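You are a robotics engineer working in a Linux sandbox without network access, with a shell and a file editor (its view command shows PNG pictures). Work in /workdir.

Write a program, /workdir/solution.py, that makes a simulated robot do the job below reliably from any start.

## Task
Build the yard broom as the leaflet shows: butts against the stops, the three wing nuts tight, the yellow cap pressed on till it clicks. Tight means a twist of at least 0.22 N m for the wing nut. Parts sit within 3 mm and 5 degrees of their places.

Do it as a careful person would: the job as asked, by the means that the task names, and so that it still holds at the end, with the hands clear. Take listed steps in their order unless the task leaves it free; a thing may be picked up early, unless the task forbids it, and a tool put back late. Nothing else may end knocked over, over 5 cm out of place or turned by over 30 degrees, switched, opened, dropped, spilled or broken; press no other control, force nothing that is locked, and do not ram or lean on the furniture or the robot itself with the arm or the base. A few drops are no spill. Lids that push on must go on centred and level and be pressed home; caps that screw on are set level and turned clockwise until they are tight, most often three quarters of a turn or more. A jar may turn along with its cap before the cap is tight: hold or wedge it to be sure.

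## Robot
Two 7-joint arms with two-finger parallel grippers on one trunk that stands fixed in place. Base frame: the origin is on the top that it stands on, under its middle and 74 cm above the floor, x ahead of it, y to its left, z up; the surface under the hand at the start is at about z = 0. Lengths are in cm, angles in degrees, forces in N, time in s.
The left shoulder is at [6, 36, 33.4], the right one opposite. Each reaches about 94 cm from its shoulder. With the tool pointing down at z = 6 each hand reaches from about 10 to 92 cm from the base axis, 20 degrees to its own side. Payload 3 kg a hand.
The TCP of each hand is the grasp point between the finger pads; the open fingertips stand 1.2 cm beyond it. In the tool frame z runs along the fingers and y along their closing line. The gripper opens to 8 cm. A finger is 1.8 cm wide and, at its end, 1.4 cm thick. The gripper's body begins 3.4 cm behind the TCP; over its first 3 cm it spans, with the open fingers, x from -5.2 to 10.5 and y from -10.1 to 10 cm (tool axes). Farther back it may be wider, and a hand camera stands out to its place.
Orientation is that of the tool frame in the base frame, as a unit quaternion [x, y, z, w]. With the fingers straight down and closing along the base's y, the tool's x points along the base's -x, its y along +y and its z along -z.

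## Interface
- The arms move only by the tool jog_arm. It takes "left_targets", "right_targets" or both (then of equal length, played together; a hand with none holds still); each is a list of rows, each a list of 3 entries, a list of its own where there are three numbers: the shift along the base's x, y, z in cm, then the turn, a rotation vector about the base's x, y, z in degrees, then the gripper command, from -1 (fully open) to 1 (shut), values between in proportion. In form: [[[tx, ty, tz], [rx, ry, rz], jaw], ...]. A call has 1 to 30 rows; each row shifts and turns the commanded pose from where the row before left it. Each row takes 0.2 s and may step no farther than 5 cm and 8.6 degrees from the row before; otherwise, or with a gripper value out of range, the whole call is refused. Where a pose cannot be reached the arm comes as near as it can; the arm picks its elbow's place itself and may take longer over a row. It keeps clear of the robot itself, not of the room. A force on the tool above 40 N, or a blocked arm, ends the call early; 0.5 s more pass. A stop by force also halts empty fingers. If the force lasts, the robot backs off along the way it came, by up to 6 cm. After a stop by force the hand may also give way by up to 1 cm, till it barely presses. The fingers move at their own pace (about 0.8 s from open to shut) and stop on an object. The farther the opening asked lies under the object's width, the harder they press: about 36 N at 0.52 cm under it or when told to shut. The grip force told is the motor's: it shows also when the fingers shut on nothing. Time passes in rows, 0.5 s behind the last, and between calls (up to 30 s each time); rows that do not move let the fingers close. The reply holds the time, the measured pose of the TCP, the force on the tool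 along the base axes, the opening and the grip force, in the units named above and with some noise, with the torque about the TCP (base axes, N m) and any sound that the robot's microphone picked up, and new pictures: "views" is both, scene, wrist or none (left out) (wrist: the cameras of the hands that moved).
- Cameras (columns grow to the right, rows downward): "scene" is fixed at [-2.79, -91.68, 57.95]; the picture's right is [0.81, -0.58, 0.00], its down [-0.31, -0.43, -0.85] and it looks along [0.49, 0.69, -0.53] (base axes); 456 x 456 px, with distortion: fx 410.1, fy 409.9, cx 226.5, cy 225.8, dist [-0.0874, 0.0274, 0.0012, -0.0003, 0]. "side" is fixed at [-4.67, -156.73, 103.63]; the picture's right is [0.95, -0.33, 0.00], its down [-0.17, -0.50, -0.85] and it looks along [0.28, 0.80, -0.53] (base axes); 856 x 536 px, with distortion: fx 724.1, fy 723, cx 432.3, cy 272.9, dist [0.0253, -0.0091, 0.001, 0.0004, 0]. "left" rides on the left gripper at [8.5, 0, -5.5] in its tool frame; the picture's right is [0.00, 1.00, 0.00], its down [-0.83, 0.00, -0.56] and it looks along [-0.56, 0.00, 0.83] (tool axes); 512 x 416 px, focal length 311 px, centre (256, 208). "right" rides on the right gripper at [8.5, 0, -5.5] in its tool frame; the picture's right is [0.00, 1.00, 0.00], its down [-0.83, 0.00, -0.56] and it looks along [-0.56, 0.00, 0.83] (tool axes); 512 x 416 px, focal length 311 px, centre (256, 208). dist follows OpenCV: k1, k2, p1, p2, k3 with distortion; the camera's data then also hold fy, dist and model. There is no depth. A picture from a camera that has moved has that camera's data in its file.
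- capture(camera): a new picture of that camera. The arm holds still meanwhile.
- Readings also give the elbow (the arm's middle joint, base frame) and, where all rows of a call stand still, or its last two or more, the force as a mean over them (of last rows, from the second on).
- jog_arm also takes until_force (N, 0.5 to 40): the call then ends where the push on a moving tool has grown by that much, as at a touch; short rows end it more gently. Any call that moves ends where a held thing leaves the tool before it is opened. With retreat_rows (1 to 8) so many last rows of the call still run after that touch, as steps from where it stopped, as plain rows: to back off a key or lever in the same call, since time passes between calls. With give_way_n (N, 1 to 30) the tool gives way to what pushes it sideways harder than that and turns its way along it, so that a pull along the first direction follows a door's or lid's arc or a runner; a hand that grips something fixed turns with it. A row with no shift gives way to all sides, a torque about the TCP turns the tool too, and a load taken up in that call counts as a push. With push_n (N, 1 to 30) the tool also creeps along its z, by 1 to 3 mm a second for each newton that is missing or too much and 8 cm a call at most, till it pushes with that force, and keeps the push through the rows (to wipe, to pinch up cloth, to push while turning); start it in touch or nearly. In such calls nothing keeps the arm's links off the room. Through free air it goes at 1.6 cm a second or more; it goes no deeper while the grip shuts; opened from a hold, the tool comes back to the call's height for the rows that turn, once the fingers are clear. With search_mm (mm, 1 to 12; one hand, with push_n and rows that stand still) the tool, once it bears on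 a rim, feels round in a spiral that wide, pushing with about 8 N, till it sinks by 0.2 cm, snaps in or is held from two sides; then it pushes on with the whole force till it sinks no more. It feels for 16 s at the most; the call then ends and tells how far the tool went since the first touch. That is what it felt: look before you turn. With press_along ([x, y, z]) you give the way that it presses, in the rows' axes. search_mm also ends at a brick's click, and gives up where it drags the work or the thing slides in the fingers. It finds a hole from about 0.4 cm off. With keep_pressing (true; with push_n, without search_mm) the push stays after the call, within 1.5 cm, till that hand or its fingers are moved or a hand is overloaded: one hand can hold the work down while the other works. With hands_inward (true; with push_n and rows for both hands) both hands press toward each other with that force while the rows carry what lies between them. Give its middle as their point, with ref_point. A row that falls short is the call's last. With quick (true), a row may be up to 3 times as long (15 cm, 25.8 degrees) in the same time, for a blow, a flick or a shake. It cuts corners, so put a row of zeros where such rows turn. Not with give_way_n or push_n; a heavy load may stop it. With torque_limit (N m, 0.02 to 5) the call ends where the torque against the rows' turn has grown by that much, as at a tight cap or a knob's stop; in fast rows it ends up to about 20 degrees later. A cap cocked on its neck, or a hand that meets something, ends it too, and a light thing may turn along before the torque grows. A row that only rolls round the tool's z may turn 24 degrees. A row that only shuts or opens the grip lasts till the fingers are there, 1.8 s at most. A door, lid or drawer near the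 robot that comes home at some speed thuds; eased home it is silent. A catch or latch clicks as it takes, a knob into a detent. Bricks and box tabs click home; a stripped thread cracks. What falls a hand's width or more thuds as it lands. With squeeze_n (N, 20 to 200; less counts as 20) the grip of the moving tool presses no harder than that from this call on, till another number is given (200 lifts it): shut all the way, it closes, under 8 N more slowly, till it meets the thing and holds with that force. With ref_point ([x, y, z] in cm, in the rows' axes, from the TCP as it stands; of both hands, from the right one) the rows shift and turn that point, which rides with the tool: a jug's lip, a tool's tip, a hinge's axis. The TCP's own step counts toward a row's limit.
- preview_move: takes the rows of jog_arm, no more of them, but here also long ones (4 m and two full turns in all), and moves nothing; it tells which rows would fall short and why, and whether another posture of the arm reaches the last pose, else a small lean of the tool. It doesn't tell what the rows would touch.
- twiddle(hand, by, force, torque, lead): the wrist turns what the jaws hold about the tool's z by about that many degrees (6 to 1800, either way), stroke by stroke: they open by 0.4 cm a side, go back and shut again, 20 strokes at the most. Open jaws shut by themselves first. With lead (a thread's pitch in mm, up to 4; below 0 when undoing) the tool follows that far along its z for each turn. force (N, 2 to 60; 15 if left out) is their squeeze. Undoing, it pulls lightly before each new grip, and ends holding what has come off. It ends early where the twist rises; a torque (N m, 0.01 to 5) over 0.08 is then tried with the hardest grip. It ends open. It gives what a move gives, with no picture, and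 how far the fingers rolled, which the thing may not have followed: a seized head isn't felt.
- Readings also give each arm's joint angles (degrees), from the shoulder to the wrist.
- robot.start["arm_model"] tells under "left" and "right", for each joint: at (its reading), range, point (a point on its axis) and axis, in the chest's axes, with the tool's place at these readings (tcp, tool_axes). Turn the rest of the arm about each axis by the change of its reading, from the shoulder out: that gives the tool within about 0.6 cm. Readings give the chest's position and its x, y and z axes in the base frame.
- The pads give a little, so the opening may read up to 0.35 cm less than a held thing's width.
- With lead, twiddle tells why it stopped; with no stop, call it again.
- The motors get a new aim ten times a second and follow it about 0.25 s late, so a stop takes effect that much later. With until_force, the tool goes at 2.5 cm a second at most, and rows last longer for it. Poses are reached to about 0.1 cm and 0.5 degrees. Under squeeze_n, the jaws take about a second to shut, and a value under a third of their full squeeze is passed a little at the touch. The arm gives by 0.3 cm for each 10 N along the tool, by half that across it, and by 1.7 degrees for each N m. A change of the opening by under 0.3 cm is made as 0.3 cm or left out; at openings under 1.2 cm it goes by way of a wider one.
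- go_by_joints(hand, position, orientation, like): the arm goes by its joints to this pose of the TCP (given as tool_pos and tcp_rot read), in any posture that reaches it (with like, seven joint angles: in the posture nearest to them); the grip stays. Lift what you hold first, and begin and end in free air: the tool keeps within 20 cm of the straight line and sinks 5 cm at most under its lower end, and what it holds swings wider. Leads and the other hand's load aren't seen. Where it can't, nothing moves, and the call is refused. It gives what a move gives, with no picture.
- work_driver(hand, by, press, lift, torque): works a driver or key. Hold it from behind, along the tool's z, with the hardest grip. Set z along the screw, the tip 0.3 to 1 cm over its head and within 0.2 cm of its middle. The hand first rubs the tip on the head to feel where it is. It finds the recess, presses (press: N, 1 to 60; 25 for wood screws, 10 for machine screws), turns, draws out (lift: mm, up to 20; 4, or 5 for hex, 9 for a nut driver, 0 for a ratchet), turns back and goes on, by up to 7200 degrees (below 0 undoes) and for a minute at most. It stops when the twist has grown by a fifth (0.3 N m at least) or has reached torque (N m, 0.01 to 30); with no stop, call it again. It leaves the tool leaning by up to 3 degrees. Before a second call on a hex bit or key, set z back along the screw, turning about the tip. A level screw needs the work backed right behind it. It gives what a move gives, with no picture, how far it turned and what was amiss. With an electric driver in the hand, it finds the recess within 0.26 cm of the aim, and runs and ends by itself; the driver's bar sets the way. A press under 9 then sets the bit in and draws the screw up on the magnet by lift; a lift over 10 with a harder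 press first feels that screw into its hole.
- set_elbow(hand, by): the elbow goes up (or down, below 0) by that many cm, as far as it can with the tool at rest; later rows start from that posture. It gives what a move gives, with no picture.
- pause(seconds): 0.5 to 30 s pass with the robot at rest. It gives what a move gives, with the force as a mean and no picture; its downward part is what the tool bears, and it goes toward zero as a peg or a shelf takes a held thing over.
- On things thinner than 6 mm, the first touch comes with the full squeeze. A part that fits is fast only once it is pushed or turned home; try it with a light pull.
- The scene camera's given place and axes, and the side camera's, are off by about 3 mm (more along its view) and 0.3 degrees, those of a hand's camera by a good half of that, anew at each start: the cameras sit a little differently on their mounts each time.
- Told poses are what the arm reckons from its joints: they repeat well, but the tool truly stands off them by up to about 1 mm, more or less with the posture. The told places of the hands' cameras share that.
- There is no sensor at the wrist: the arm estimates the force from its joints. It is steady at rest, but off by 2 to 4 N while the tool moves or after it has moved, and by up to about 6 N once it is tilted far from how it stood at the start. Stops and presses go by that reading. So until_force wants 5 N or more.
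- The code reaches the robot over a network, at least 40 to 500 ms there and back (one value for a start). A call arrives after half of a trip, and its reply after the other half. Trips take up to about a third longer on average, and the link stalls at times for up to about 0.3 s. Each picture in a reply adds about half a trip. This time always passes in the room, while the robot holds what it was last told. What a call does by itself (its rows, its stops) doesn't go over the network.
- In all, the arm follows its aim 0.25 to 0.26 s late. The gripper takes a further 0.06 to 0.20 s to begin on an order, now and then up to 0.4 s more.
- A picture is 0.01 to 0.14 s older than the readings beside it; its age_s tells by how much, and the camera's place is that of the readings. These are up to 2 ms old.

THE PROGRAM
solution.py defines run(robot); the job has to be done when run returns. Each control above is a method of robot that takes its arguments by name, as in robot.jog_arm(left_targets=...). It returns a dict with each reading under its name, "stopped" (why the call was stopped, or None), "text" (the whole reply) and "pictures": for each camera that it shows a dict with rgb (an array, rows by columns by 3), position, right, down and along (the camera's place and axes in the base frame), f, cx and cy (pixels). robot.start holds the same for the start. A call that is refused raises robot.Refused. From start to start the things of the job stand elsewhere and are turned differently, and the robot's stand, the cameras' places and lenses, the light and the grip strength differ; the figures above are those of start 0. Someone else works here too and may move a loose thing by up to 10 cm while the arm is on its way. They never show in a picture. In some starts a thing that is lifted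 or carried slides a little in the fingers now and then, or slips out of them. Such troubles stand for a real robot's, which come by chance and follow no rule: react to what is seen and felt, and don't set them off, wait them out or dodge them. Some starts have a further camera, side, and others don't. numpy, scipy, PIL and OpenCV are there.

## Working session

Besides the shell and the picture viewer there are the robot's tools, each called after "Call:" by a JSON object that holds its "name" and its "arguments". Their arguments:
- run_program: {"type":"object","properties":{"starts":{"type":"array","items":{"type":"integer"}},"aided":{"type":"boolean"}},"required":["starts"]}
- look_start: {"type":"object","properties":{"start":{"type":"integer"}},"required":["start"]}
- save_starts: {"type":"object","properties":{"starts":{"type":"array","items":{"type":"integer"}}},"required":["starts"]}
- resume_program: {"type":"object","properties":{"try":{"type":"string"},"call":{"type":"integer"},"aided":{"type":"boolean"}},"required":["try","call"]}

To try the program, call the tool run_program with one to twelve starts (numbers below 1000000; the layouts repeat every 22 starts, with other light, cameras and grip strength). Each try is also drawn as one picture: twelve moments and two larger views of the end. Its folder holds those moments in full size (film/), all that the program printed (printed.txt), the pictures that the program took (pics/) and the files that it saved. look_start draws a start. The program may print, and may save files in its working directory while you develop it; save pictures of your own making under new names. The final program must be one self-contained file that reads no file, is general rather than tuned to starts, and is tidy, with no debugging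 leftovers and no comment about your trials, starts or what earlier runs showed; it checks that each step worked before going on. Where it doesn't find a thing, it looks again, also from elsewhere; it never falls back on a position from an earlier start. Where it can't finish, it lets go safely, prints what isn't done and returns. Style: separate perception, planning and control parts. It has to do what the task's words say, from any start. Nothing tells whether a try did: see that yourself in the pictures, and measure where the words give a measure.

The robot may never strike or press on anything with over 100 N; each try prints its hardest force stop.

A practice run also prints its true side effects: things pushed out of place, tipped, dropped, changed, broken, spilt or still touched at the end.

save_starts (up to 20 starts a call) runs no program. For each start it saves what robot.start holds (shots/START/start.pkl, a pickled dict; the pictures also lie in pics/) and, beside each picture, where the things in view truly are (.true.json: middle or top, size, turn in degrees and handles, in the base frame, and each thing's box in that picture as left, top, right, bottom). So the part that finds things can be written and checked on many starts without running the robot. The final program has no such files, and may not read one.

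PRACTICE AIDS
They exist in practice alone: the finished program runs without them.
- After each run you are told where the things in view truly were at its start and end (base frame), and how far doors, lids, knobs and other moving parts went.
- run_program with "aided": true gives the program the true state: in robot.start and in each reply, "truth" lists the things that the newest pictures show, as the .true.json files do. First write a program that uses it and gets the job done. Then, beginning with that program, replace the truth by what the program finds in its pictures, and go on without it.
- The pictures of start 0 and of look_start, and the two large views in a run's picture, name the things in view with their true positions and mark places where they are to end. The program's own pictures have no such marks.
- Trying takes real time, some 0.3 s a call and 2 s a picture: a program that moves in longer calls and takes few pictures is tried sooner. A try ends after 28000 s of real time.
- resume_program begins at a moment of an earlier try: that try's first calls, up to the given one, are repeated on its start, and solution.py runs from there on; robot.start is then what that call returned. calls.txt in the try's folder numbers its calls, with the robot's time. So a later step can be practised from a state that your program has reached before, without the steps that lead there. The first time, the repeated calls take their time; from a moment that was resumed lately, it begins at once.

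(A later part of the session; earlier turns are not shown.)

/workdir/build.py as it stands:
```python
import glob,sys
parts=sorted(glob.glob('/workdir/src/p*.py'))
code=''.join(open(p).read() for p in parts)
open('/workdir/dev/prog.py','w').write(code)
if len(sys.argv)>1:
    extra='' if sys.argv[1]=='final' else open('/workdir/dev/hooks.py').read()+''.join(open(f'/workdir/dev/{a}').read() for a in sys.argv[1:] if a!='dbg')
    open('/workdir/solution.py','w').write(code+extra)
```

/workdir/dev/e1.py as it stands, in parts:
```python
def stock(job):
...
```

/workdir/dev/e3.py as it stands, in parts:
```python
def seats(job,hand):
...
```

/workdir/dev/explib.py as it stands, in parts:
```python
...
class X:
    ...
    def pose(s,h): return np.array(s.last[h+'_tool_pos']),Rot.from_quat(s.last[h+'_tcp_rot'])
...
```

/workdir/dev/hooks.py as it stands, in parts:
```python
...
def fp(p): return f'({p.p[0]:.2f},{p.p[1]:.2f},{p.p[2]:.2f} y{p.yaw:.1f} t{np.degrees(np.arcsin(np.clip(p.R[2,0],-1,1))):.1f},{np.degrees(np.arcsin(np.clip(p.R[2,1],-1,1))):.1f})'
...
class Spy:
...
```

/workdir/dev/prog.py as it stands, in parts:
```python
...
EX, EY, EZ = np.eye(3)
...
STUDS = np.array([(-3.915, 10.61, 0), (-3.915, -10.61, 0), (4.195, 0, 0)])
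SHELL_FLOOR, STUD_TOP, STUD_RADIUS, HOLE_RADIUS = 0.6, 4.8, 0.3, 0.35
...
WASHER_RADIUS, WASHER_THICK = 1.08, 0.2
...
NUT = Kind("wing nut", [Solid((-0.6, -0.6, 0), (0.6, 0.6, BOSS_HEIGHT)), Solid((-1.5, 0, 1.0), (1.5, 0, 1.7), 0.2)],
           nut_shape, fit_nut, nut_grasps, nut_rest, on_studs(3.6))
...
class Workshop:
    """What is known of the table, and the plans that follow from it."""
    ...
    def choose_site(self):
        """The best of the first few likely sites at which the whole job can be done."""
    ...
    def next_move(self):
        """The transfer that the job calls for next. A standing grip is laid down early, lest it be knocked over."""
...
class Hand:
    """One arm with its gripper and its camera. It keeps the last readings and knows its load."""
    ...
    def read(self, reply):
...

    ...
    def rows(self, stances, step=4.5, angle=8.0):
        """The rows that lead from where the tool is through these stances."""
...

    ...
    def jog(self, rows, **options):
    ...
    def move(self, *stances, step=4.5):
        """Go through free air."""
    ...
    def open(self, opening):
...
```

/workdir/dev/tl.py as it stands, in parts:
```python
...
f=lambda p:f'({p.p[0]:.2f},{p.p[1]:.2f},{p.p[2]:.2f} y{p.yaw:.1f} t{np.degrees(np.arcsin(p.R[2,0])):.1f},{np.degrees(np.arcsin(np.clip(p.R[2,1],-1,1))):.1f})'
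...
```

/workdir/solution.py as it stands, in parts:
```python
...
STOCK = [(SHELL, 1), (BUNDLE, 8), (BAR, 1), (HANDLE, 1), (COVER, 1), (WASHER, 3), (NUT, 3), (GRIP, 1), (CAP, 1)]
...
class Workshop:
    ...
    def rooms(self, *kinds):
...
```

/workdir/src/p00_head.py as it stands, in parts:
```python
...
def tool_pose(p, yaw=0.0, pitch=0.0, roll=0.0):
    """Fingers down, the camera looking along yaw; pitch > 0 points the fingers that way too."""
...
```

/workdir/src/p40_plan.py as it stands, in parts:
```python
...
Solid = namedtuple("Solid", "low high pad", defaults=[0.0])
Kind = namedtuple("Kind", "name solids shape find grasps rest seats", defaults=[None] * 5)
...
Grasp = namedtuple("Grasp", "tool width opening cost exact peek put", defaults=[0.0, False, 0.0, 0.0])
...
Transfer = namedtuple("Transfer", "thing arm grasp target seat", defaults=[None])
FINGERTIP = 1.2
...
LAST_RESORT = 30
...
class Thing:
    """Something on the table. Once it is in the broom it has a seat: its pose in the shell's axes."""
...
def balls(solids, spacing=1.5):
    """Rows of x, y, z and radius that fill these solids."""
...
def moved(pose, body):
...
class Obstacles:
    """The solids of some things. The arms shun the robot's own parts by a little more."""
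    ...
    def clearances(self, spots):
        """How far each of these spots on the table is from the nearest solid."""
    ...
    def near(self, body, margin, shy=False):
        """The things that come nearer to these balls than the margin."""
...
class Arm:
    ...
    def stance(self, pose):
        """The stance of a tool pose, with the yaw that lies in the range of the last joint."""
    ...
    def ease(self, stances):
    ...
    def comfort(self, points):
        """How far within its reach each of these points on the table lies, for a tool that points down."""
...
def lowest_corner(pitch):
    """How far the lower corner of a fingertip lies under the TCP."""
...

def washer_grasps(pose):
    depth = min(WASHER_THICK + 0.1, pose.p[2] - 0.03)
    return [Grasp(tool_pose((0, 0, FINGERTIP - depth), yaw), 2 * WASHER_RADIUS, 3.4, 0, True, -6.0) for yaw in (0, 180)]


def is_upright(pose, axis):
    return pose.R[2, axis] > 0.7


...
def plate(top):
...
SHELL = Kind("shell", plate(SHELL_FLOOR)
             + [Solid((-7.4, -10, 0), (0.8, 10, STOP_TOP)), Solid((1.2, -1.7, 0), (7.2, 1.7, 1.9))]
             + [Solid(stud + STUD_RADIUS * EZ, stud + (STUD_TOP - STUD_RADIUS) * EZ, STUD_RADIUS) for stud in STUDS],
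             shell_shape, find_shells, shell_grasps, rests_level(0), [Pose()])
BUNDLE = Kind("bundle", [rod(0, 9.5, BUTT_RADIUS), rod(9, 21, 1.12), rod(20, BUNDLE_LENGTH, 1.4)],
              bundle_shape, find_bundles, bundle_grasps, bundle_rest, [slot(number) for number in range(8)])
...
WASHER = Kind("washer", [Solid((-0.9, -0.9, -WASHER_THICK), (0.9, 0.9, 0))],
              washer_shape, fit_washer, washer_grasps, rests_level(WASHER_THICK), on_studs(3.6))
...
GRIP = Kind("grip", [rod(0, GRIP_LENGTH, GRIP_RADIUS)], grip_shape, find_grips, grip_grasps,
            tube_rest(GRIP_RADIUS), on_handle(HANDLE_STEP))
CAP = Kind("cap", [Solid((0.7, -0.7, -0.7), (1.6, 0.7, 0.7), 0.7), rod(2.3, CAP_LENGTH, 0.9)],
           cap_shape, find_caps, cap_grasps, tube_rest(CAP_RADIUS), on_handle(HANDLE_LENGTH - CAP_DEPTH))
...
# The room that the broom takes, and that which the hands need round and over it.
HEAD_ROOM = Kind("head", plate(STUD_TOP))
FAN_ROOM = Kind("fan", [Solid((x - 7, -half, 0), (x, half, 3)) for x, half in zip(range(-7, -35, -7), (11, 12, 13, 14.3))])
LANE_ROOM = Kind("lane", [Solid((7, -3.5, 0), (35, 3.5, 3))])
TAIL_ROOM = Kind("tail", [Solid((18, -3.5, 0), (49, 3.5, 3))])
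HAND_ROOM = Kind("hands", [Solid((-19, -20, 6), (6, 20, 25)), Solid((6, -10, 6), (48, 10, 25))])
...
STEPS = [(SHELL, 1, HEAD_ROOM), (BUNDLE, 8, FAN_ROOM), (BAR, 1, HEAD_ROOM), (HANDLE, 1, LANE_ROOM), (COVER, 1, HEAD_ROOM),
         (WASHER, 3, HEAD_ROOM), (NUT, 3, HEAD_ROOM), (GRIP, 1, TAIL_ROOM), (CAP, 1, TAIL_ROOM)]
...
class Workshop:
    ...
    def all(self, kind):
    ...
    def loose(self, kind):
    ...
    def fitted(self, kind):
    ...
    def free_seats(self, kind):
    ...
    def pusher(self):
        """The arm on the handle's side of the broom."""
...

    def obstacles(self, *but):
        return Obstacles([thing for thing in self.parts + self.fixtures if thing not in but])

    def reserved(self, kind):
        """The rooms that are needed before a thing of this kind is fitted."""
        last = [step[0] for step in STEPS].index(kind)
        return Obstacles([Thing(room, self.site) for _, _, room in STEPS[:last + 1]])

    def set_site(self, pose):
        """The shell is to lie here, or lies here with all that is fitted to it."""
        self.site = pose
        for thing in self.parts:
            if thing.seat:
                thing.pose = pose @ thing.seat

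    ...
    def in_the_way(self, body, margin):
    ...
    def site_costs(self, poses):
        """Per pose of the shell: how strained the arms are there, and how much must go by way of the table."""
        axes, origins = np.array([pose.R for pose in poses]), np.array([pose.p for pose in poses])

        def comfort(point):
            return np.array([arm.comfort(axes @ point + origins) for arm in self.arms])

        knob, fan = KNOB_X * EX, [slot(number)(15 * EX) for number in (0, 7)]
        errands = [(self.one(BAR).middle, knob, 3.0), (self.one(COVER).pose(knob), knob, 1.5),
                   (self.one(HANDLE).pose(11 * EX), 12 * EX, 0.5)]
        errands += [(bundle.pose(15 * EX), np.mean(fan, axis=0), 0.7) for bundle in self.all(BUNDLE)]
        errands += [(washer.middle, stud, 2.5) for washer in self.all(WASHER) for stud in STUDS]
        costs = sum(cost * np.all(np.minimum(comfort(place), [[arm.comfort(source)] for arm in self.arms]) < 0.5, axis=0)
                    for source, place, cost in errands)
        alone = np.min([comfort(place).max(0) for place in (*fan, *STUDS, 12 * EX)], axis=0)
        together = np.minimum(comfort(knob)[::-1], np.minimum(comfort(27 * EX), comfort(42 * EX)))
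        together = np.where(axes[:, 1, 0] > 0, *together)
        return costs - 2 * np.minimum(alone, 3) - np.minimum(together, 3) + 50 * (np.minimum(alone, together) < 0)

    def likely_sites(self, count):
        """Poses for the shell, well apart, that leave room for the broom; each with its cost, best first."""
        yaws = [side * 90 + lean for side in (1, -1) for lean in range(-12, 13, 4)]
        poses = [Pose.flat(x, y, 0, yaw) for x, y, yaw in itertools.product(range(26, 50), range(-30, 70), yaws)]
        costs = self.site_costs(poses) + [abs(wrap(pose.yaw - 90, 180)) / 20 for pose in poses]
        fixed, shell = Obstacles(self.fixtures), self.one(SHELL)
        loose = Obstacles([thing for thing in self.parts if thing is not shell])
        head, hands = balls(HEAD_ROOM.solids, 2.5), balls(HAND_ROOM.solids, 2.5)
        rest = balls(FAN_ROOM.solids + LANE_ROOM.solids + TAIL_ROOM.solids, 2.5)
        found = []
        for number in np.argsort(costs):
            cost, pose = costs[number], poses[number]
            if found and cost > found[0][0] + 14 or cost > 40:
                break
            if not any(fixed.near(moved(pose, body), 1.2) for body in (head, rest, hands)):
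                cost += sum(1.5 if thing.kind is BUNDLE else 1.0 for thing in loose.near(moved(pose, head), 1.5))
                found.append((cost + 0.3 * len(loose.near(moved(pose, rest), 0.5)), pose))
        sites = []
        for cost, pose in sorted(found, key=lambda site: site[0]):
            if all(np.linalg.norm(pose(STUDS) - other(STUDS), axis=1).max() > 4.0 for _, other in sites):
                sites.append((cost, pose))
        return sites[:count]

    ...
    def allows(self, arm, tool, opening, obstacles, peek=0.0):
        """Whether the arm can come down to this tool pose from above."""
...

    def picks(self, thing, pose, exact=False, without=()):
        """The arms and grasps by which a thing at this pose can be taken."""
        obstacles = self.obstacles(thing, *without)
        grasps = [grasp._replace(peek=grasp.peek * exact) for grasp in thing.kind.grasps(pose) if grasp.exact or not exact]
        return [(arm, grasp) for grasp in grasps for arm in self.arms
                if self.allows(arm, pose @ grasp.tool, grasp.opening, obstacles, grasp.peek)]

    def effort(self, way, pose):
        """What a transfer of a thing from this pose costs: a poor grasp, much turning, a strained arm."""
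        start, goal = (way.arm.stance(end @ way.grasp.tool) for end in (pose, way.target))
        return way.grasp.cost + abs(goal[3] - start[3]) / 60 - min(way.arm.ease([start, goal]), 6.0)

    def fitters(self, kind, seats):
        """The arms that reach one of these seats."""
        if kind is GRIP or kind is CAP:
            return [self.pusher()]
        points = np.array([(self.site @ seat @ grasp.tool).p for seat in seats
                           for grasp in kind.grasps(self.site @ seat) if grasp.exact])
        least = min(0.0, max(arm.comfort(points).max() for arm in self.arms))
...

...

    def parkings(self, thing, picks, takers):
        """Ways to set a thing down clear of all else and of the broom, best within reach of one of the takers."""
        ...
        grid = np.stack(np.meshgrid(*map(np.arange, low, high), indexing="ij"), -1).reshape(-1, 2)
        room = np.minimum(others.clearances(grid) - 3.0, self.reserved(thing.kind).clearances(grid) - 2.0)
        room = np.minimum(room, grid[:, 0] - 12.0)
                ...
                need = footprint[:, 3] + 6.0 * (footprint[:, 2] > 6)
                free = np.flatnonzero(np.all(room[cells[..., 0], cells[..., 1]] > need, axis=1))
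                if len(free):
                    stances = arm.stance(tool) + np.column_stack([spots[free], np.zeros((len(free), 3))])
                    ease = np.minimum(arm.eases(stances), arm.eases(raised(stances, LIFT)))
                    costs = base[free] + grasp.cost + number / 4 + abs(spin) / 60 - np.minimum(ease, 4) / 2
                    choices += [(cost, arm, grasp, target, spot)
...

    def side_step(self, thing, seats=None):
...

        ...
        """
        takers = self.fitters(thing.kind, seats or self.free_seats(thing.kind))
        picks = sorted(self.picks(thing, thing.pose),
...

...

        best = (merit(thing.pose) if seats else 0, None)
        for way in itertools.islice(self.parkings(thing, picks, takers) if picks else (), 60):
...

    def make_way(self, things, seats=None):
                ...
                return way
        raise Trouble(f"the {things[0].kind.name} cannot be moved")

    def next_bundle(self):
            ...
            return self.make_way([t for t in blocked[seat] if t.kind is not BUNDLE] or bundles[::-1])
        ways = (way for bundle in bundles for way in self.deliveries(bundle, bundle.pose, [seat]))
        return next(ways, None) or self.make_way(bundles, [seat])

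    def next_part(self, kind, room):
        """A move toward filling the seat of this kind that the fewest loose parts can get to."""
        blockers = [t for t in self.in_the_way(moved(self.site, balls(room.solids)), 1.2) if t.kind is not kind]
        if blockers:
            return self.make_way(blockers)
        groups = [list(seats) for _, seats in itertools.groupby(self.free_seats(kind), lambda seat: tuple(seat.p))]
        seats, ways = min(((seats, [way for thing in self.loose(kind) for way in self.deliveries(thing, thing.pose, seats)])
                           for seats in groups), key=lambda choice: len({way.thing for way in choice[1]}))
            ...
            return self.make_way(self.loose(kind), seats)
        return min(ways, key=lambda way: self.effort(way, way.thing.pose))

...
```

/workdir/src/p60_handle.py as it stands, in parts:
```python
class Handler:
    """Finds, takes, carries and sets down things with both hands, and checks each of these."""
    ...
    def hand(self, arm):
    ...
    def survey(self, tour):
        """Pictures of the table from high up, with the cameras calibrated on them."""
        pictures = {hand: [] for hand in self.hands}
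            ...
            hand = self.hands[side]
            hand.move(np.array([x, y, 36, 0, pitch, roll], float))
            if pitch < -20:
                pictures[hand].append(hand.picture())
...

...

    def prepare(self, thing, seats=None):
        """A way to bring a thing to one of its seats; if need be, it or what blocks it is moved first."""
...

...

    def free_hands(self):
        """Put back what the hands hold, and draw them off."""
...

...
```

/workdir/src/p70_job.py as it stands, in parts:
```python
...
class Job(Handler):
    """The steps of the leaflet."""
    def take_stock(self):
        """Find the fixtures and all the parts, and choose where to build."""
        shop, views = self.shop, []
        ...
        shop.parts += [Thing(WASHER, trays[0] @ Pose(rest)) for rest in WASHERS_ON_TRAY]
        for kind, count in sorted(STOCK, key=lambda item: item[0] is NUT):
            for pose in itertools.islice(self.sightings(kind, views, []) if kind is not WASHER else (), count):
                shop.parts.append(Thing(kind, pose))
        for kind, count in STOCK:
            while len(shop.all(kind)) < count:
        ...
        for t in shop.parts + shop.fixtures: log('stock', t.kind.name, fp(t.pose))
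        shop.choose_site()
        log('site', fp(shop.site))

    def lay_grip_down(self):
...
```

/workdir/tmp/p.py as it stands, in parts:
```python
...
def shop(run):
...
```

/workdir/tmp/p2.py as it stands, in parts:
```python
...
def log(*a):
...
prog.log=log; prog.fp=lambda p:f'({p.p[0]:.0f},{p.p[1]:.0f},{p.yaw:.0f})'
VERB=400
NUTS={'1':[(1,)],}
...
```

```bash
cd /workdir && python3 - <<'EOF'
p='src/p40_plan.py'; s=open(p).read()
def rep(a,b,n=1):
    global s
    assert s.count(a)>=1,a
    s=s.replace(a,b)
def cut(a,b,new=''):
    global s
    i=s.index(a); j=s.index(b,i); s=s[:i]+new+s[j:]
cut('def washer_grasps','def is_upright','''def washer_grasps(pose):
    tips = -min(WASHER_THICK + 0.1, pose.p[2] - 0.03)
    return [Grasp(tool_pose((0, 0, tips + min(lowest_corner(pitch), FINGERTIP + pose.p[2] * 0 + 1)), yaw, pitch),
                  2 * WASHER_RADIUS, 3.4, abs(pitch) / 2, True, -6.0, pitch) for yaw in (0, 180) for pitch in (0, -14)]


''')
rep("tips + min(lowest_corner(pitch), FINGERTIP + pose.p[2] * 0 + 1)","tips + FINGERTIP")
rep('HEAD_ROOM = Kind("head", plate(STUD_TOP))','HEAD_ROOM = Kind("head", plate(3.5) + [Solid(stud + (-1.4, -1.4, 0), stud + (1.4, 1.4, 5.6)) for stud in STUDS])')
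rep('Solid((7, -3.5, 0), (35, 3.5, 3))','Solid((7, -2.7, 0), (15, 2.7, 3)), Solid((15, -1.3, 0), (35, 1.3, 3))')
rep('Solid((18, -3.5, 0), (49, 3.5, 3))','Solid((21, -2.8, 0), (47, 2.8, 3))')
cut('    def reserved(self','    def set_site','''    def rooms(self, kind):
        """The rooms that the broom comes to fill before a thing of this kind is fitted.

        Till the shell is in place, bundles may lie where the fan will be.
        """
        last = 0 if kind is BUNDLE and self.loose(SHELL) else [step[0] for step in STEPS].index(kind)
        return [Thing(room, self.site) for room in {room.name: room for _, _, room in STEPS[:last + 1]}.values()]

''')
rep('''    def obstacles(self, *but):
        return Obstacles([thing for thing in self.parts + self.fixtures if thing not in but])''',
'''    def obstacles(self, *but, also=()):
        return Obstacles([thing for thing in [*self.parts, *self.fixtures, *also] if thing not in but])''')
rep('''    def picks(self, thing, pose, exact=False, without=()):
        """The arms and grasps by which a thing at this pose can be taken."""
        obstacles = self.obstacles(thing, *without)''','''    def picks(self, thing, pose, exact=False, without=(), also=()):
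        """The arms and grasps by which a thing at this pose can be taken, were some things gone or others there."""
        obstacles = self.obstacles(thing, *without, also=also)''')
cut('    def fitters(self','    def parkings','''    def fittings(self, thing, picks, seats):
        """The transfers by which these picks go on into these seats."""
        fixed = Obstacles(self.fixtures)
        arms = [self.pusher()] if thing.kind is GRIP or thing.kind is CAP else self.arms
        return (Transfer(thing, arm, grasp, self.site @ seat, seat) for arm, grasp in picks if arm in arms
                for seat in seats if self.allows(arm, self.site @ seat @ grasp.tool, grasp.opening, fixed))

    def fitters(self, thing, seats):
        """The arms that can put a thing in one of these seats."""
        grasps = [grasp for grasp in thing.kind.grasps(self.site @ seats[0]) if grasp.exact]
        return [arm for arm in self.arms if any(self.fittings(thing, [(arm, grasp) for grasp in grasps], seats))]

    def deliveries(self, thing, seats):
        """The ways to bring a thing to one of these seats, best first."""
        return sorted(self.fittings(thing, self.picks(thing, thing.pose, exact=True), seats), key=self.effort)

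''')
cut('    def effort(self','    def fittings','''    def effort(self, way):
        """What a transfer costs: a poor grasp, much turning, a strained arm."""
        start, goal = (way.arm.stance(end @ way.grasp.tool) for end in (way.thing.pose, way.target))
        return way.grasp.cost + abs(goal[3] - start[3]) / 60 - min(way.arm.ease([start, goal]), 6.0)

''')
rep("room = np.minimum(others.clearances(grid) - 3.0, self.reserved(thing.kind).clearances(grid) - 2.0)",
    "room = np.minimum(others.clearances(grid) - 1.6, Obstacles(self.rooms(thing.kind)).clearances(grid) - 2.0)")
rep('''                free = np.flatnonzero(np.all(room[cells[..., 0], cells[..., 1]] > need, axis=1))
''','''                spare = np.min(room[cells[..., 0], cells[..., 1]] - need, axis=1)
                free = np.flatnonzero(spare > 0)
''')
rep("costs = base[free] + grasp.cost + number / 4 + abs(spin) / 60 - np.minimum(ease, 4) / 2",
    "costs = (base[free] + grasp.cost + number / 4 + abs(spin) / 60\n                             - np.minimum(ease, 4) / 2 - np.minimum(spare[free], 1.5))")
cut('        takers = self.fitters(','        best = (merit(','''        wanted, rooms = seats or self.free_seats(thing.kind), self.rooms(thing.kind)
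        takers = self.fitters(thing, wanted) or self.arms
        picks = sorted(self.picks(thing, thing.pose), key=lambda pick: self.effort(Transfer(thing, *pick, thing.pose)))

        def merit(pose):
            if any(self.fittings(thing, self.picks(thing, pose, exact=True, also=rooms), wanted)):
                return 3
            arms = [arm for arm, grasp in self.picks(thing, pose, also=rooms) if grasp.cost < LAST_RESORT]
            return bool(arms) + any(arm in takers for arm in arms)

''')
rep("self.deliveries(bundle, bundle.pose, [seat])","self.deliveries(bundle, [seat])")
rep("self.deliveries(thing, thing.pose, seats)]","self.deliveries(thing, seats)]")
rep("min(ways, key=lambda way: self.effort(way, way.thing.pose))","min(ways, key=self.effort)")
rep('''        blockers = [t for t in self.in_the_way(moved(self.site, balls(room.solids)), 1.2) if t.kind is not kind]
''','''        blockers = [t for t in self.in_the_way(moved(self.site, balls(room.solids)), 1.0) if t.kind is not kind]
        if kind is SHELL and not blockers:
            blockers = [t for t in self.in_the_way(moved(self.site, balls(room.solids)), 10.0) if t.kind is not kind
                        and self.picks(t, t.pose) and not self.picks(t, t.pose, also=[Thing(room, self.site)])]
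''')
rep("together = np.minimum(comfort(knob)[::-1], np.minimum(comfort(27 * EX), comfort(42 * EX)))",
    "together = np.minimum(comfort(knob)[::-1], np.min([comfort(x * EX) for x in (27, 34, 41)], axis=0) + 1.0)")
rep("errands += [(washer.middle, stud, 2.5) for washer in self.all(WASHER) for stud in STUDS]",
    "errands += [(washer.middle, stud, 0.7) for washer in self.all(WASHER) for stud in STUDS]")
rep("for lean in range(-12, 13, 4)]","for lean in range(-16, 17, 4)]")
rep("if not any(fixed.near(moved(pose, body), 1.2) for body in (head, rest, hands)):","if not any(fixed.near(moved(pose, body), 1.0) for body in (head, rest, hands)):")
rep("for thing in loose.near(moved(pose, head), 1.5))","for thing in loose.near(moved(pose, head), 1.0))")
rep("cost += sum(1.5 if","cost += sum(2.0 if")
open(p,'w').write(s)
EOF
python3 build.py; sed -i 's/^VERB=400/VERB=330/' tmp/p2.py
(python3 tmp/p2.py 1 2 3 6 > tmp/o1.txt 2>&1 &  python3 tmp/p2.py 7 10 12 16 > tmp/o2.txt 2>&1; wait); cat tmp/o1.txt tmp/o2.txt | sed 's/bund/b/g; s/wing/n/g; s/wash/w/g; s/shel/s/g; s/clam/bar/g; s/cove/cv/g; s/hand\([LR]\)/h\1/g; s/cannot be moved/X/'
```

```text
005_start1 tray (51.09,45.21,0.00 y-1.4 t0.0,0.0)
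   site (40,25,90) -2.3 the wer X | gripR>18,-6 bL>54,0 bL>24,68 bL>64,60 bL>14,68 bL>40,0 hL>36,74 capL>58,28 sL bL bL bL bL bL bL bL bR>60,2 bL barL hL cvL
   site (42,17,90) 3.8 10.4 | gripR>18,-6 bL>28,66 bL>24,72 bL>64,60 bL>76,66 bL>42,-6 capL>60,30 sL bL bL bL bL bL bL bL bR>24,2 bL barL hR cvL wL wL wL nL nL>52,64 nL nL>54,26 nL>42,58 nL gripL capL
   site (45,19,102) 3.9 the n nut X | gripR>18,-6 bL>28,66 bL>30,0 bL>24,72 bL>64,60 bL>76,66 hR>22,32 capL>58,28
   site (42,24,102) 3.9 the n nut X | gripR>18,-6 bL>24,68 bL>64,60 bL>14,68 bL>38,0 hL>36,74 capL>60,30 sL bL bL bL bL bL bL bL bR>24,0 bL barL hL cvL wL wL wL nL nL>52,64 nL
   site (36,15,86) 4.3 the n nut X | gripL>24,68 bL>18,68 bL>52,62 bL>32,68 bL>76,70 bL>32,-6 capL>50,22 sL bL bL bL bL bL bL bL bR>56,2 bL barL hR cvL wL wL wL nL nL>52,64 nL
   site (41,21,90) 5.3 13.1 | gripR>18,-6 bL>28,66 bL>24,72 bL>54,4 bL>64,60 bL>76,66 hR>74,-6 capL>58,28 sL bL bL bL bL bL bL bL bR>60,0 bL barL hR>60,2 hR cvL wL wL wL nL nL>52,64 nL nL>58,18 nR>24,6 nL gripL capL
   site (38,17,94) 5.6 12.8 | gripR>18,-6 bL>54,4 bL>24,68 bL>52,62 bL>14,68 bL>34,72 bL>38,-6 capL>60,30 sL bL bL bL bL bL bL bL bR>58,2 bL barL hR cvL wL wL wL nL nL>52,64 nL nL>54,26 nL>52,26 nL gripL capL
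  -> (42.00,17.00,0.00 y90.0 t0.0,0.0) 66.6
005_start2 tray (52.99,28.52,0.00 y1.4 t0.0,0.0)
   site (43,8,90) -5.5 -1.9 | gripL>22,4 hR>68,-22 capL>20,-4 sR bL bL bL bL bL bL bL bL>20,-16 bL barL hR cvL wL wL wL nL nR nR>66,-16 nL>24,-10 nL gripL capL
   site (32,9,74) -5.0 -1.4 | gripL>36,58 hL>42,52 capL>50,4 sR bL>42,16 bL bL bL bL bL bL bL bL barL hL cvL wL wL wL nR nL nR>66,-16 nL>68,-18 nR gripL capL
   site (38,8,90) -4.9 -0.7 | gripL>20,-2 hR>56,-20 capL>56,6 sR bL>42,40 bL bL>36,50 bL bL bL bL bL bL bL barL hR cvL wL wL wL nL nR nR>66,-16 nL>70,-20 nR gripL capL
  -> (43.00,8.00,0.00 y90.0 t0.0,0.0) 23.9
005_start3 tray (49.59,37.58,-0.00 y7.7 t0.0,0.0)
   site (39,18,90) -4.7 0.1 | gripL>22,10 hR>62,-6 capR>58,14 sR bL>38,52 bL bL bL bL bL bL bL bL barL hR cvL wL wL wL nL nR>66,-8 nR>58,-20 nL nL>58,20 nL>16,8 nR gripL capL
   site (41,16,98) -4.0 0.8 | gripL>22,8 bL>62,-10 hR>80,-12 capR>60,12 sR bL bL bL bL bL bL bL bL barL hR cvL wL wL wL nL nR>66,-8 nR>26,-6 nL nL>58,20 nL>26,-0 nR gripL capL
   site (36,16,86) -2.4 2.4 | gripL>28,62 bL>62,-10 hR>80,-12 capR>56,16 sR bL bL bL bL bL bL bL bL barL hR cvL wL wL wL nL nR>66,-8 nR>54,-12 nL nL>60,22 nL>54,10 nR gripL capL
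  -> (39.00,18.00,0.00 y90.0 t0.0,0.0) 26.7
005_start6 tray (53.89,8.25,0.01 y-12.2 t0.0,0.0)
   site (34,0,-82) -4.3 -0.1 | gripR>72,-50 sL bR bR bR bR bR>60,-34 bR bL>42,-38 bR bL cvL>60,32 bL>42,-38 bR barR capL>46,-26 hL cvL wL wL wL nL nL nL>24,-12 nL gripR capR
   site (33,-8,-78) -3.4 0.8 | gripR>72,-50 hR>56,-28 capL>44,-16 sL bR bR bR bR bR>62,-34 bR bL bL>42,-38 bR bL>42,-38 bR barR hR cvL wL wL wL nL nL nL>46,16 nL gripR capR
   site (34,3,82) -3.4 the n nut X | gripR>46,18 sR>28,22 sR hL>16,4 bL>34,28 bL bL>78,28 bR bL bR>60,-4 bL capL>52,-12 bR>60,-4 bL bR>56,-18 bL bR>58,-16 bL bR>36,30 bL barR hR cvL wL wR wL nR nL
   site (32,-3,-78) -3.1 1.1 | gripR>72,-50 hL>74,32 sL bR bR bR bR bR>60,-34 bR bL bL>42,-38 bR bL>42,-38 bR barR capL>44,-14 hL cvL wL wL wL nL nL nL>46,16 nL gripR capR
  -> (34.00,0.00,0.00 y-82.0 t0.0,0.0) 47.3
005_start7 tray (52.06,13.70,-0.01 y-2.9 t0.0,0.0)
   site (33,-2,-78) -5.1 the n nut X | gripR>16,-6 hL>66,32 sR bR bR bL>54,-22 bR bL>54,-26 bR bR>54,-28 bR bL bL bL barL hL cvL wL wL wL nL nL>62,28 nL>58,32 nL
   site (31,9,74) -4.7 the n nut X | gripR>58,32 hL>74,40 sR bL bL bL bL bL bL>50,-26 bL bR bL barR cvL>52,46 hL cvL wR wR wL nR
   site (33,13,78) -4.2 the n nut X | gripR>58,32 sR hL>74,40 bL>34,28 bL bL bL bL bL bL bL capR>48,-8 bR>50,-18 bL barR cvL>52,46 hL cvL wR wL wL nR
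   site (31,4,74) -4.0 the n nut X | gripR>58,32 hL>74,40 sR bL>32,24 bL bL bL bL bL bL bL bR>48,-20 bL barR hL cvL wR wR wL nR
   site (34,-1,82) -3.1 the n nut X | gripR>16,0 hR>66,-30 capR>54,-8 sR bL>38,22 bL bL bL bL bL bL bL bR>50,-18 bL barR hR cvL wR wR wL nR nL>62,28 nL>58,32 nL
   site (37,-3,90) -2.0 the n nut X | gripR>22,4 hR>14,6 capR>56,-8 sR bL>36,24 bL bL bL bL bL bL bR bL>56,-28 bR barR hR cvL wR wR wL nR nL>62,28 nL>58,32 nL
   site (33,6,82) -1.4 the n nut X | gripR>58,32 hR>14,6
   site (34,10,86) -1.3 the n nut X | gripL>16,-2
   site (33,1,-86) -1.1 the n nut X | gripR>16,-4 hL>66,32
   site (37,-5,78) 2.7 the n nut X | gripR>22,4 bL>48,32 bL>72,42 bL>14,-8 hR>66,-30 capR>58,-8 sR bL bL bL bL bL bL>52,-18 bL bR>54,-18 bL bL>52,-18 bL barR hR cvL wR wR wL nR nL>62,28 nL>58,32 nL
   site (42,-14,90) 5.5 the n nut X | gripR>16,-2 bR>74,-36 bL>48,32 bR>24,16 bL>72,42 bR>44,-36 capR>58,-8 sR bR bL bL bR bR bR bL bL>34,18 bR barR hR cvL wL wR wL nL nL>62,28 nL>58,32 nL
   site (45,-10,102) 6.0 the n nut X | gripR>16,-2 bR>74,-36 bR>42,32 bL>72,42 bR>22,16 hL>32,46 capR>32,-2 sR bR bR bL bL bL bL bR bL>24,-12 bL barL
there is no room to build the broom
005_start10 tray (44.70,14.00,-0.01 y1.2 t0.0,0.0)
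there is no room to build the broom
005_start12 tray (53.04,4.58,-0.01 y0.0 t0.0,0.0)
   site (34,-1,-82) -4.6 2.0 | nL>54,-14 sL bL cvL>60,36 bR bR bR bR bR bL>42,-38 bR bR>44,-38 bR barL hL cvL wL wL wL nL>24,-12 nL nR>48,-18 nL gripL>52,-22 gripR>48,-18 nL>22,-10 nL>22,-10 nL gripR capL>50,-32 capR
   site (32,2,74) -3.3 5.7 | nL>54,-14 sR hL>62,24 bL bR bL>66,34 bL bR>28,16 bR bR capR>46,-16 bR>32,16 bL bR>32,16 bL bR>54,-22 bL barL cvL>60,38 hR cvL wR wR wR nL>44,12 nL nR>50,-22 nR gripL>56,30 gripL>54,26 nL>16,8 nR>20,12 nR gripL capL
   site (35,3,-82) -3.1 4.1 | sL cvL>62,36 bR bR bR bR bR bL>42,-38 bR bL>42,-32 bR bR>44,-38 bR barL hL cvL wL wL wL nL>46,-14 nL>26,-8 nL nR>48,-18 nL gripL>52,-20 gripR>50,-18 nL>18,-8 nR>16,-8 nL gripR capL>52,-32 capR
  -> (34.00,-1.00,0.00 y-82.0 t0.0,0.0) 59.8
005_start16 tray (52.83,44.55,-0.00 y0.0 t0.0,0.0)
   site (40,25,90) -2.9 3.7 | gripL>30,64 bL>22,68 bL>54,0 bL>52,64 bL>40,0 hL>16,76 sL bL bL bL bL bL bL bL>20,-2 bL bR>20,0 bL barL hL cvL>54,74 cvL wL wL wL nL>22,10 nR nL nL gripL capL>18,2 capL
   site (44,15,90) 1.8 7.8 | gripL>34,62 bL>26,68 bL>66,62 bL>20,70 bL>40,70 sL bL bL bL bL bL bL bL>22,0 bL bR>20,0 bL barL hR cvL>54,74 cvL wL wL wL nL nL nL>52,64 nL gripL capR>18,2 capL
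   site (37,16,90) 2.6 10.4 | gripL>28,64 bL>20,70 bL>32,58 bL>54,0 bL>66,62 bR>74,-4 sL>36,46 sL bL bL bL bL bL bL bL>56,2 bL bR>18,-2 bL barL hL>52,18 hL cvL>54,74 cvL wL wL wL nL nL nL>44,44 nL gripL capR>18,2 capL
  -> (40.00,25.00,0.00 y90.0 t0.0,0.0) 36.9
```

```bash
cd /workdir && python3 - <<'EOF'
p='src/p60_handle.py'; s=open(p).read()
def rep(a,b,n=1):
    global s
    assert s.count(a)>=1,a
    s=s.replace(a,b)
def cut(a,b,new=''):
    global s
    i=s.index(a); j=s.index(b,i); s=s[:i]+new+s[j:]
cut('    def prepare(self','    def free_hands')
open(p,'w').write(s)
p='src/p70_job.py'; s=open(p).read()
rep('"""Find the fixtures and all the parts, and choose where to build."""','"""Find the fixtures and all the parts."""')
rep("for kind, count in sorted(STOCK, key=lambda item: item[0] is NUT):","for kind, count, _ in sorted(STEPS, key=lambda step: step[0] is NUT):")
rep("for kind, count in STOCK:","for kind, count, _ in STEPS:")
rep('''        shop.choose_site()
        log('site', fp(shop.site))
''','')
open(p,'w').write(s)
EOF
cat >> dev/hooks.py <<'EOF'
_survey = Handler.survey
def _spy_survey(self, tour):
    pics = []; _pic = Hand.picture
    def pic(h):
        P = _pic(h); Q = dict(P); Q['rgb'] = np.asarray(Q['rgb'], np.uint8); Q.update(hand=h.side, width=h.width); pics.append(Q); return P
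    Hand.picture = pic
    try: return _survey(self, tour)
    finally:
        Hand.picture = _pic
        k0 = len([f for f in os.listdir('.') if f.startswith('sv')])
        for k, Q in enumerate(pics): pickle.dump(Q, open(f'sv{k0 + k}.pkl', 'wb'))
Handler.survey = _spy_survey
def dump_shop(w, name='shop.pkl'):
    pickle.dump(([(t.kind.name, t.pose.p, t.pose.R) for t in w.parts], [(t.kind.name, t.pose.p, t.pose.R) for t in w.fixtures]), open(name, 'wb'))
EOF
cat > dev/stock.py <<'EOF'
def run(robot):
    job = Job(Spy(robot))
    try: job.take_stock(); print('ok')
    except Exception: traceback.print_exc(file=_log); print('FAILED', traceback.format_exc()[-200:])
    dump_shop(job.shop)
EOF
python3 build.py stock.py
```

```text
(no output)
```

Call:
{"name": "run_program", "arguments": {"starts": [1,7,10]}}

```text
start 1: the program ran to its end; ended at 11 s after 9 calls; force stops 0; side effects: none; picture: runs/022_start1/film.png
truly, at the start (base frame, cm): grooved broom shell middle [31.4, 47.1, 2.4], turned 158.0 degrees; broom bundle middle [12.4, -1.6, 1.2], turned -107.0 degrees; broom bundle middle [24.5, -5.4, 1.2], turned -91.0 degrees; broom bundle middle [31.6, -1.0, 1.2], turned -90.0 degrees; broom bundle middle [36.4, -1.0, 1.2], turned -90.0 degrees; broom bundle middle [41.2, -1.0, 1.2], turned -90.0 degrees; broom bundle middle [46.0, -1.0, 1.2], turned -90.0 degrees; broom bundle middle [50.8, -1.0, 1.2], turned -90.0 degrees; broom bundle middle [60.0, -0.6, 1.2], turned -94.0 degrees; broom handle middle [37.0, 28.1, 1.2], turned 179.0 degrees; handle grip middle [16.5, 24.3, 5.5], turned -122.0 degrees; clamp bar middle [53.9, 45.3, 2.2], turned -1.0 degrees; broom head cover middle [55.1, 74.4, 1.1], turned -68.0 degrees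; washer middle [48.6, 57.0, 1.8], turned 89.0 degrees; washer middle [48.5, 52.0, 1.8], turned 89.0 degrees; washer middle [48.4, 47.0, 1.8], turned 89.0 degrees
truly, at the end (base frame, cm): grooved broom shell middle [31.4, 47.1, 2.4], turned 158.0 degrees; broom bundle middle [12.4, -1.6, 1.2], turned -107.0 degrees; broom bundle middle [24.5, -5.4, 1.2], turned -91.0 degrees; broom bundle middle [31.6, -1.0, 1.2], turned -90.0 degrees; broom bundle middle [36.4, -1.0, 1.2], turned -90.0 degrees; broom bundle middle [41.2, -1.0, 1.2], turned -90.0 degrees; broom bundle middle [46.0, -1.0, 1.2], turned -90.0 degrees; broom bundle middle [50.8, -1.0, 1.2], turned -90.0 degrees; broom bundle middle [60.0, -0.6, 1.2], turned -94.0 degrees; broom handle middle [37.0, 28.1, 1.2], turned 179.0 degrees; handle grip middle [16.5, 24.3, 5.5], turned -122.0 degrees; clamp bar middle [53.9, 45.3, 2.2], turned -1.0 degrees; broom head cover middle [55.1, 74.4, 1.1], turned -68.0 degrees; washer middle [48.6, 57.0, 1.8], turned 89.0 degrees; washer middle [48.5, 52.0, 1.8], turned 89.0 degrees; washer middle [48.4, 47.0, 1.8], turned 89.0 degrees
FAILED ^^^^^^^^^^
  File "solution.py", line 1528, in move
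    raise Trouble(f"the {self.side} arm was held up: {self.stopped or 'out of reach'}")
<run_path>.Trouble: the right arm was held up: out of reach

start 7: the program ran to its end; ended at 54 s after 30 calls; force stops 0; side effects: none; picture: runs/022_start7/film.png
truly, at the start (base frame, cm): grooved broom shell middle [35.0, 16.7, 2.4], turned -179.0 degrees; broom bundle middle [18.4, -27.1, 1.2], turned -92.0 degrees; broom bundle middle [24.3, -29.0, 1.2], turned -88.0 degrees; broom bundle middle [31.6, -31.0, 1.2], turned -90.0 degrees; broom bundle middle [36.4, -31.0, 1.2], turned -90.0 degrees; broom bundle middle [41.2, -31.0, 1.2], turned -90.0 degrees; broom bundle middle [46.0, -31.0, 1.2], turned -90.0 degrees; broom bundle middle [50.8, -31.0, 1.2], turned -90.0 degrees; broom bundle middle [60.1, -34.1, 1.2], turned -85.0 degrees; broom handle middle [38.5, -3.5, 1.2], turned -180.0 degrees; handle grip middle [10.5, -11.5, 5.5], turned -150.0 degrees; clamp bar middle [55.0, 13.4, 2.2], turned -3.0 degrees; broom head cover middle [51.2, 42.5, 1.1], turned -87.0 degrees; hanging cap middle [43.0, -8.7, 1.4], turned -58.0 degrees; wing nut middle [49.2, 10.7, 1.8], turned -3.0 degrees; wing nut middle [61.1, 22.3, 0.7], turned 23.0 degrees
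truly, at the end (base frame, cm): grooved broom shell middle [35.0, 16.7, 2.4], turned -179.0 degrees; broom bundle middle [18.4, -27.1, 1.2], turned -92.0 degrees; broom bundle middle [24.3, -29.0, 1.2], turned -88.0 degrees; broom bundle middle [31.6, -31.0, 1.2], turned -90.0 degrees; broom bundle middle [36.4, -31.0, 1.2], turned -90.0 degrees; broom bundle middle [41.2, -31.0, 1.2], turned -90.0 degrees; broom bundle middle [46.0, -31.0, 1.2], turned -90.0 degrees; broom bundle middle [50.8, -31.0, 1.2], turned -90.0 degrees; broom bundle middle [60.1, -34.1, 1.2], turned -85.0 degrees; broom handle middle [38.5, -3.5, 1.2], turned -180.0 degrees; handle grip middle [10.5, -11.5, 5.5], turned -150.0 degrees; clamp bar middle [55.0, 13.4, 2.2], turned -3.0 degrees; broom head cover middle [51.2, 42.5, 1.1], turned -87.0 degrees; washer middle [50.0, 25.2, 1.8], turned 87.0 degrees; hanging cap middle [43.0, -8.7, 1.4], turned -58.0 degrees; wing nut middle [49.2, 10.7, 1.8], turned -3.0 degrees
ok

start 10: the program ran to its end; ended at 69 s after 40 calls; force stops 0; side effects: none; picture: runs/022_start10/film.png
truly, at the start (base frame, cm): grooved broom shell middle [25.0, 13.2, 2.4], turned 35.0 degrees; broom bundle middle [21.0, -30.9, 1.2], turned -93.0 degrees; broom bundle middle [26.8, -31.0, 1.2], turned -90.0 degrees; broom bundle middle [31.6, -31.0, 1.2], turned -90.0 degrees; broom bundle middle [36.4, -31.0, 1.2], turned -90.0 degrees; broom bundle middle [41.2, -31.0, 1.2], turned -90.0 degrees; broom bundle middle [46.0, -31.0, 1.2], turned -90.0 degrees; broom bundle middle [50.8, -31.0, 1.2], turned -90.0 degrees; broom bundle middle [55.6, -31.0, 1.2], turned -90.0 degrees; broom handle middle [39.8, -4.3, 1.2], turned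 179.0 degrees; handle grip middle [61.0, -29.3, 5.5], turned 21.0 degrees; clamp bar middle [47.6, 13.9, 2.2], turned 1.0 degrees; broom head cover middle [60.0, 44.3, 1.1], turned 24.0 degrees; washer middle [41.7, 25.2, 1.8], turned 91.0 degrees; washer middle [41.8, 20.2, 1.8], turned 91.0 degrees; washer middle [41.9, 15.2, 1.8], turned 91.0 degrees
truly, at the end (base frame, cm): grooved broom shell middle [25.0, 13.2, 2.4], turned 35.0 degrees; broom bundle middle [21.0, -30.9, 1.2], turned -93.0 degrees; broom bundle middle [26.8, -31.0, 1.2], turned -90.0 degrees; broom bundle middle [31.6, -31.0, 1.2], turned -90.0 degrees; broom bundle middle [36.4, -31.0, 1.2], turned -90.0 degrees; broom bundle middle [41.2, -31.0, 1.2], turned -90.0 degrees; broom bundle middle [46.0, -31.0, 1.2], turned -90.0 degrees; broom bundle middle [50.8, -31.0, 1.2], turned -90.0 degrees; broom bundle middle [55.6, -31.0, 1.2], turned -90.0 degrees; broom handle middle [39.8, -4.3, 1.2], turned 179.0 degrees; handle grip middle [61.0, -29.3, 5.5], turned 21.0 degrees; clamp bar middle [47.6, 13.9, 2.2], turned 1.0 degrees; broom head cover middle [60.0, 44.3, 1.1], turned 24.0 degrees; washer middle [41.7, 25.2, 1.8], turned 91.0 degrees; washer middle [41.8, 20.2, 1.8], turned 91.0 degrees; washer middle [41.9, 15.2, 1.8], turned 91.0 degrees
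ok
```

```bash
cd /workdir && head -9 runs/022_start1/log.txt | cut -c1-150; for s in 7 10; do grep -E "speck|found|stock (wing|cap|grip|wall|leaf|other)" runs/022_start$s/log.txt | cut -c1-150; done
```

```text
  #1 1.2 L3 [50.05 52.55 36.  ] [ 0.  -0.1  0. ] F[-0.1  0.4  0.6] Mz-0.05 w7.99 e-0   
  #2 2.5 R4 [57.97  1.13 36.  ] [  0.  -24.8   0.1] F[-1.3  0.9  0.8] Mz0.11 w7.99 e-1   
  #3 3.3 R1 [58.05  1.06 36.05] [  0.1 -25.    0. ] F[-1.   0.8  0.6] Mz0.08 w7.99 e-1 {'views': 'wrist'}  
  #4 5.3 R7 [29.91  0.98 35.92] [ -0.3 -29.4  -0.1] F[-1.1 -0.5  0.2] Mz0.11 w7.99 e1   
  #5 6.1 R1 [29.95  1.01 35.95] [ -0.2 -29.7   0.1] F[-1.  -0.3  0.3] Mz0.09 w7.99 e1 {'views': 'wrist'}  
  #6 7.4 L3 [39.96 57.65 36.04] [-0.2 -9.6 -0. ] F[0.8 0.4 1.1] Mz-0.09 w7.99 e1   
  #7 9.0 R5 [29.99 23.15 35.95] [ -0.2 -30.1  -0.2] F[-1.   0.5  1. ] Mz0.01 w7.99 e-3   
  #8 9.7 R1 [30.01 23.11 35.93] [ -0.1 -30.1   0.1] F[-0.8  0.5  1. ] Mz0.04 w7.99 e-3 {'views': 'wrist'}  
  #9 11.4 R7 [45.04 22.99 35.94] [  0.3 -27.8  -0. ] F[-1.6 -0.1  0.6] Mz0.06 w7.99 e-1   
speck [49.31 10.89  1.  ] ('(49.36,10.85,0.79 y-3.2 t0.0,0.0)', 0.74, 94)
speck [46.31  5.79  1.  ] ('(45.44,5.10,0.70 y118.3 t-1.2,88.8)', 0.82, 60)
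speck [61.01 22.59  1.  ] ('(60.75,23.25,0.70 y24.0 t0.7,89.2)', 0.85, 60)
stock grip (10.62,-11.56,0.00 y0.0 t90.0,0.0)
stock cap (44.26,-10.56,1.40 y121.0 t0.0,0.0)
stock wing nut (49.36,10.85,0.79 y-3.2 t0.0,0.0)
stock wing nut (45.44,5.10,0.70 y118.3 t-1.2,88.8)
stock wing nut (60.75,23.25,0.70 y24.0 t0.7,89.2)
stock wall (87.50,0.00,0.00 y0.0 t0.0,0.0)
stock leaflet (65.98,0.46,0.00 y1.4 t58.0,0.0)
stock wall (0.00,63.39,0.00 y90.0 t0.0,0.0)
stock other work (-0.00,-52.06,-0.00 y0.0 t0.0,0.0)
speck [42.27  6.07  1.  ] ('(42.36,6.29,0.79 y1.0 t0.0,0.0)', 0.78, 94)
speck [60.27  4.57  1.  ] ('(60.91,5.44,0.70 y-26.5 t0.6,89.4)', 0.77, 60)
speck [ 63.87 -35.03   1.  ] ('(64.66,-33.12,0.69 y28.8 t16.2,73.8)', 0.07, 60)
speck [ 63.27 -28.43   1.  ] ('(62.14,-28.37,-0.00 y162.5 t0.0,0.0)', 0.57, 94)
speck [43.47 10.87  1.  ] ('(43.48,11.60,1.49 y0.4 t-0.6,89.3)', 0.85, 60)
stock grip (61.10,-29.38,0.00 y0.0 t90.0,0.0)
stock cap (29.23,-8.76,1.40 y-136.1 t0.0,0.0)
stock wing nut (42.36,6.29,0.79 y1.0 t0.0,0.0)
stock wing nut (60.91,5.44,0.70 y-26.5 t0.6,89.4)
stock wing nut (43.48,11.60,1.49 y0.4 t-0.6,89.3)
stock wall (87.50,0.00,0.00 y0.0 t0.0,0.0)
stock leaflet (64.94,-1.07,0.00 y1.5 t58.0,0.0)
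stock wall (0.00,63.27,0.00 y90.0 t0.0,0.0)
stock other work (-0.00,-51.99,-0.00 y0.0 t0.0,0.0)
```

```bash
cd /workdir && python3 - <<'EOF'
p='src/p60_handle.py'; s=open(p).read()
s=s.replace('''            hand.move(np.array([x, y, 36, 0, pitch, roll], float))
''','''            hand.jog(hand.rows([np.array([x, y, 36, 0, pitch, roll], float)]))
''')
s=s.replace('"""Pictures of the table from high up, with the cameras calibrated on them."""','"""Pictures of the table from high up, as near these places as the arms get, with the cameras calibrated."""')
open(p,'w').write(s)
EOF
python3 build.py stock.py
```

```text
(no output)
```

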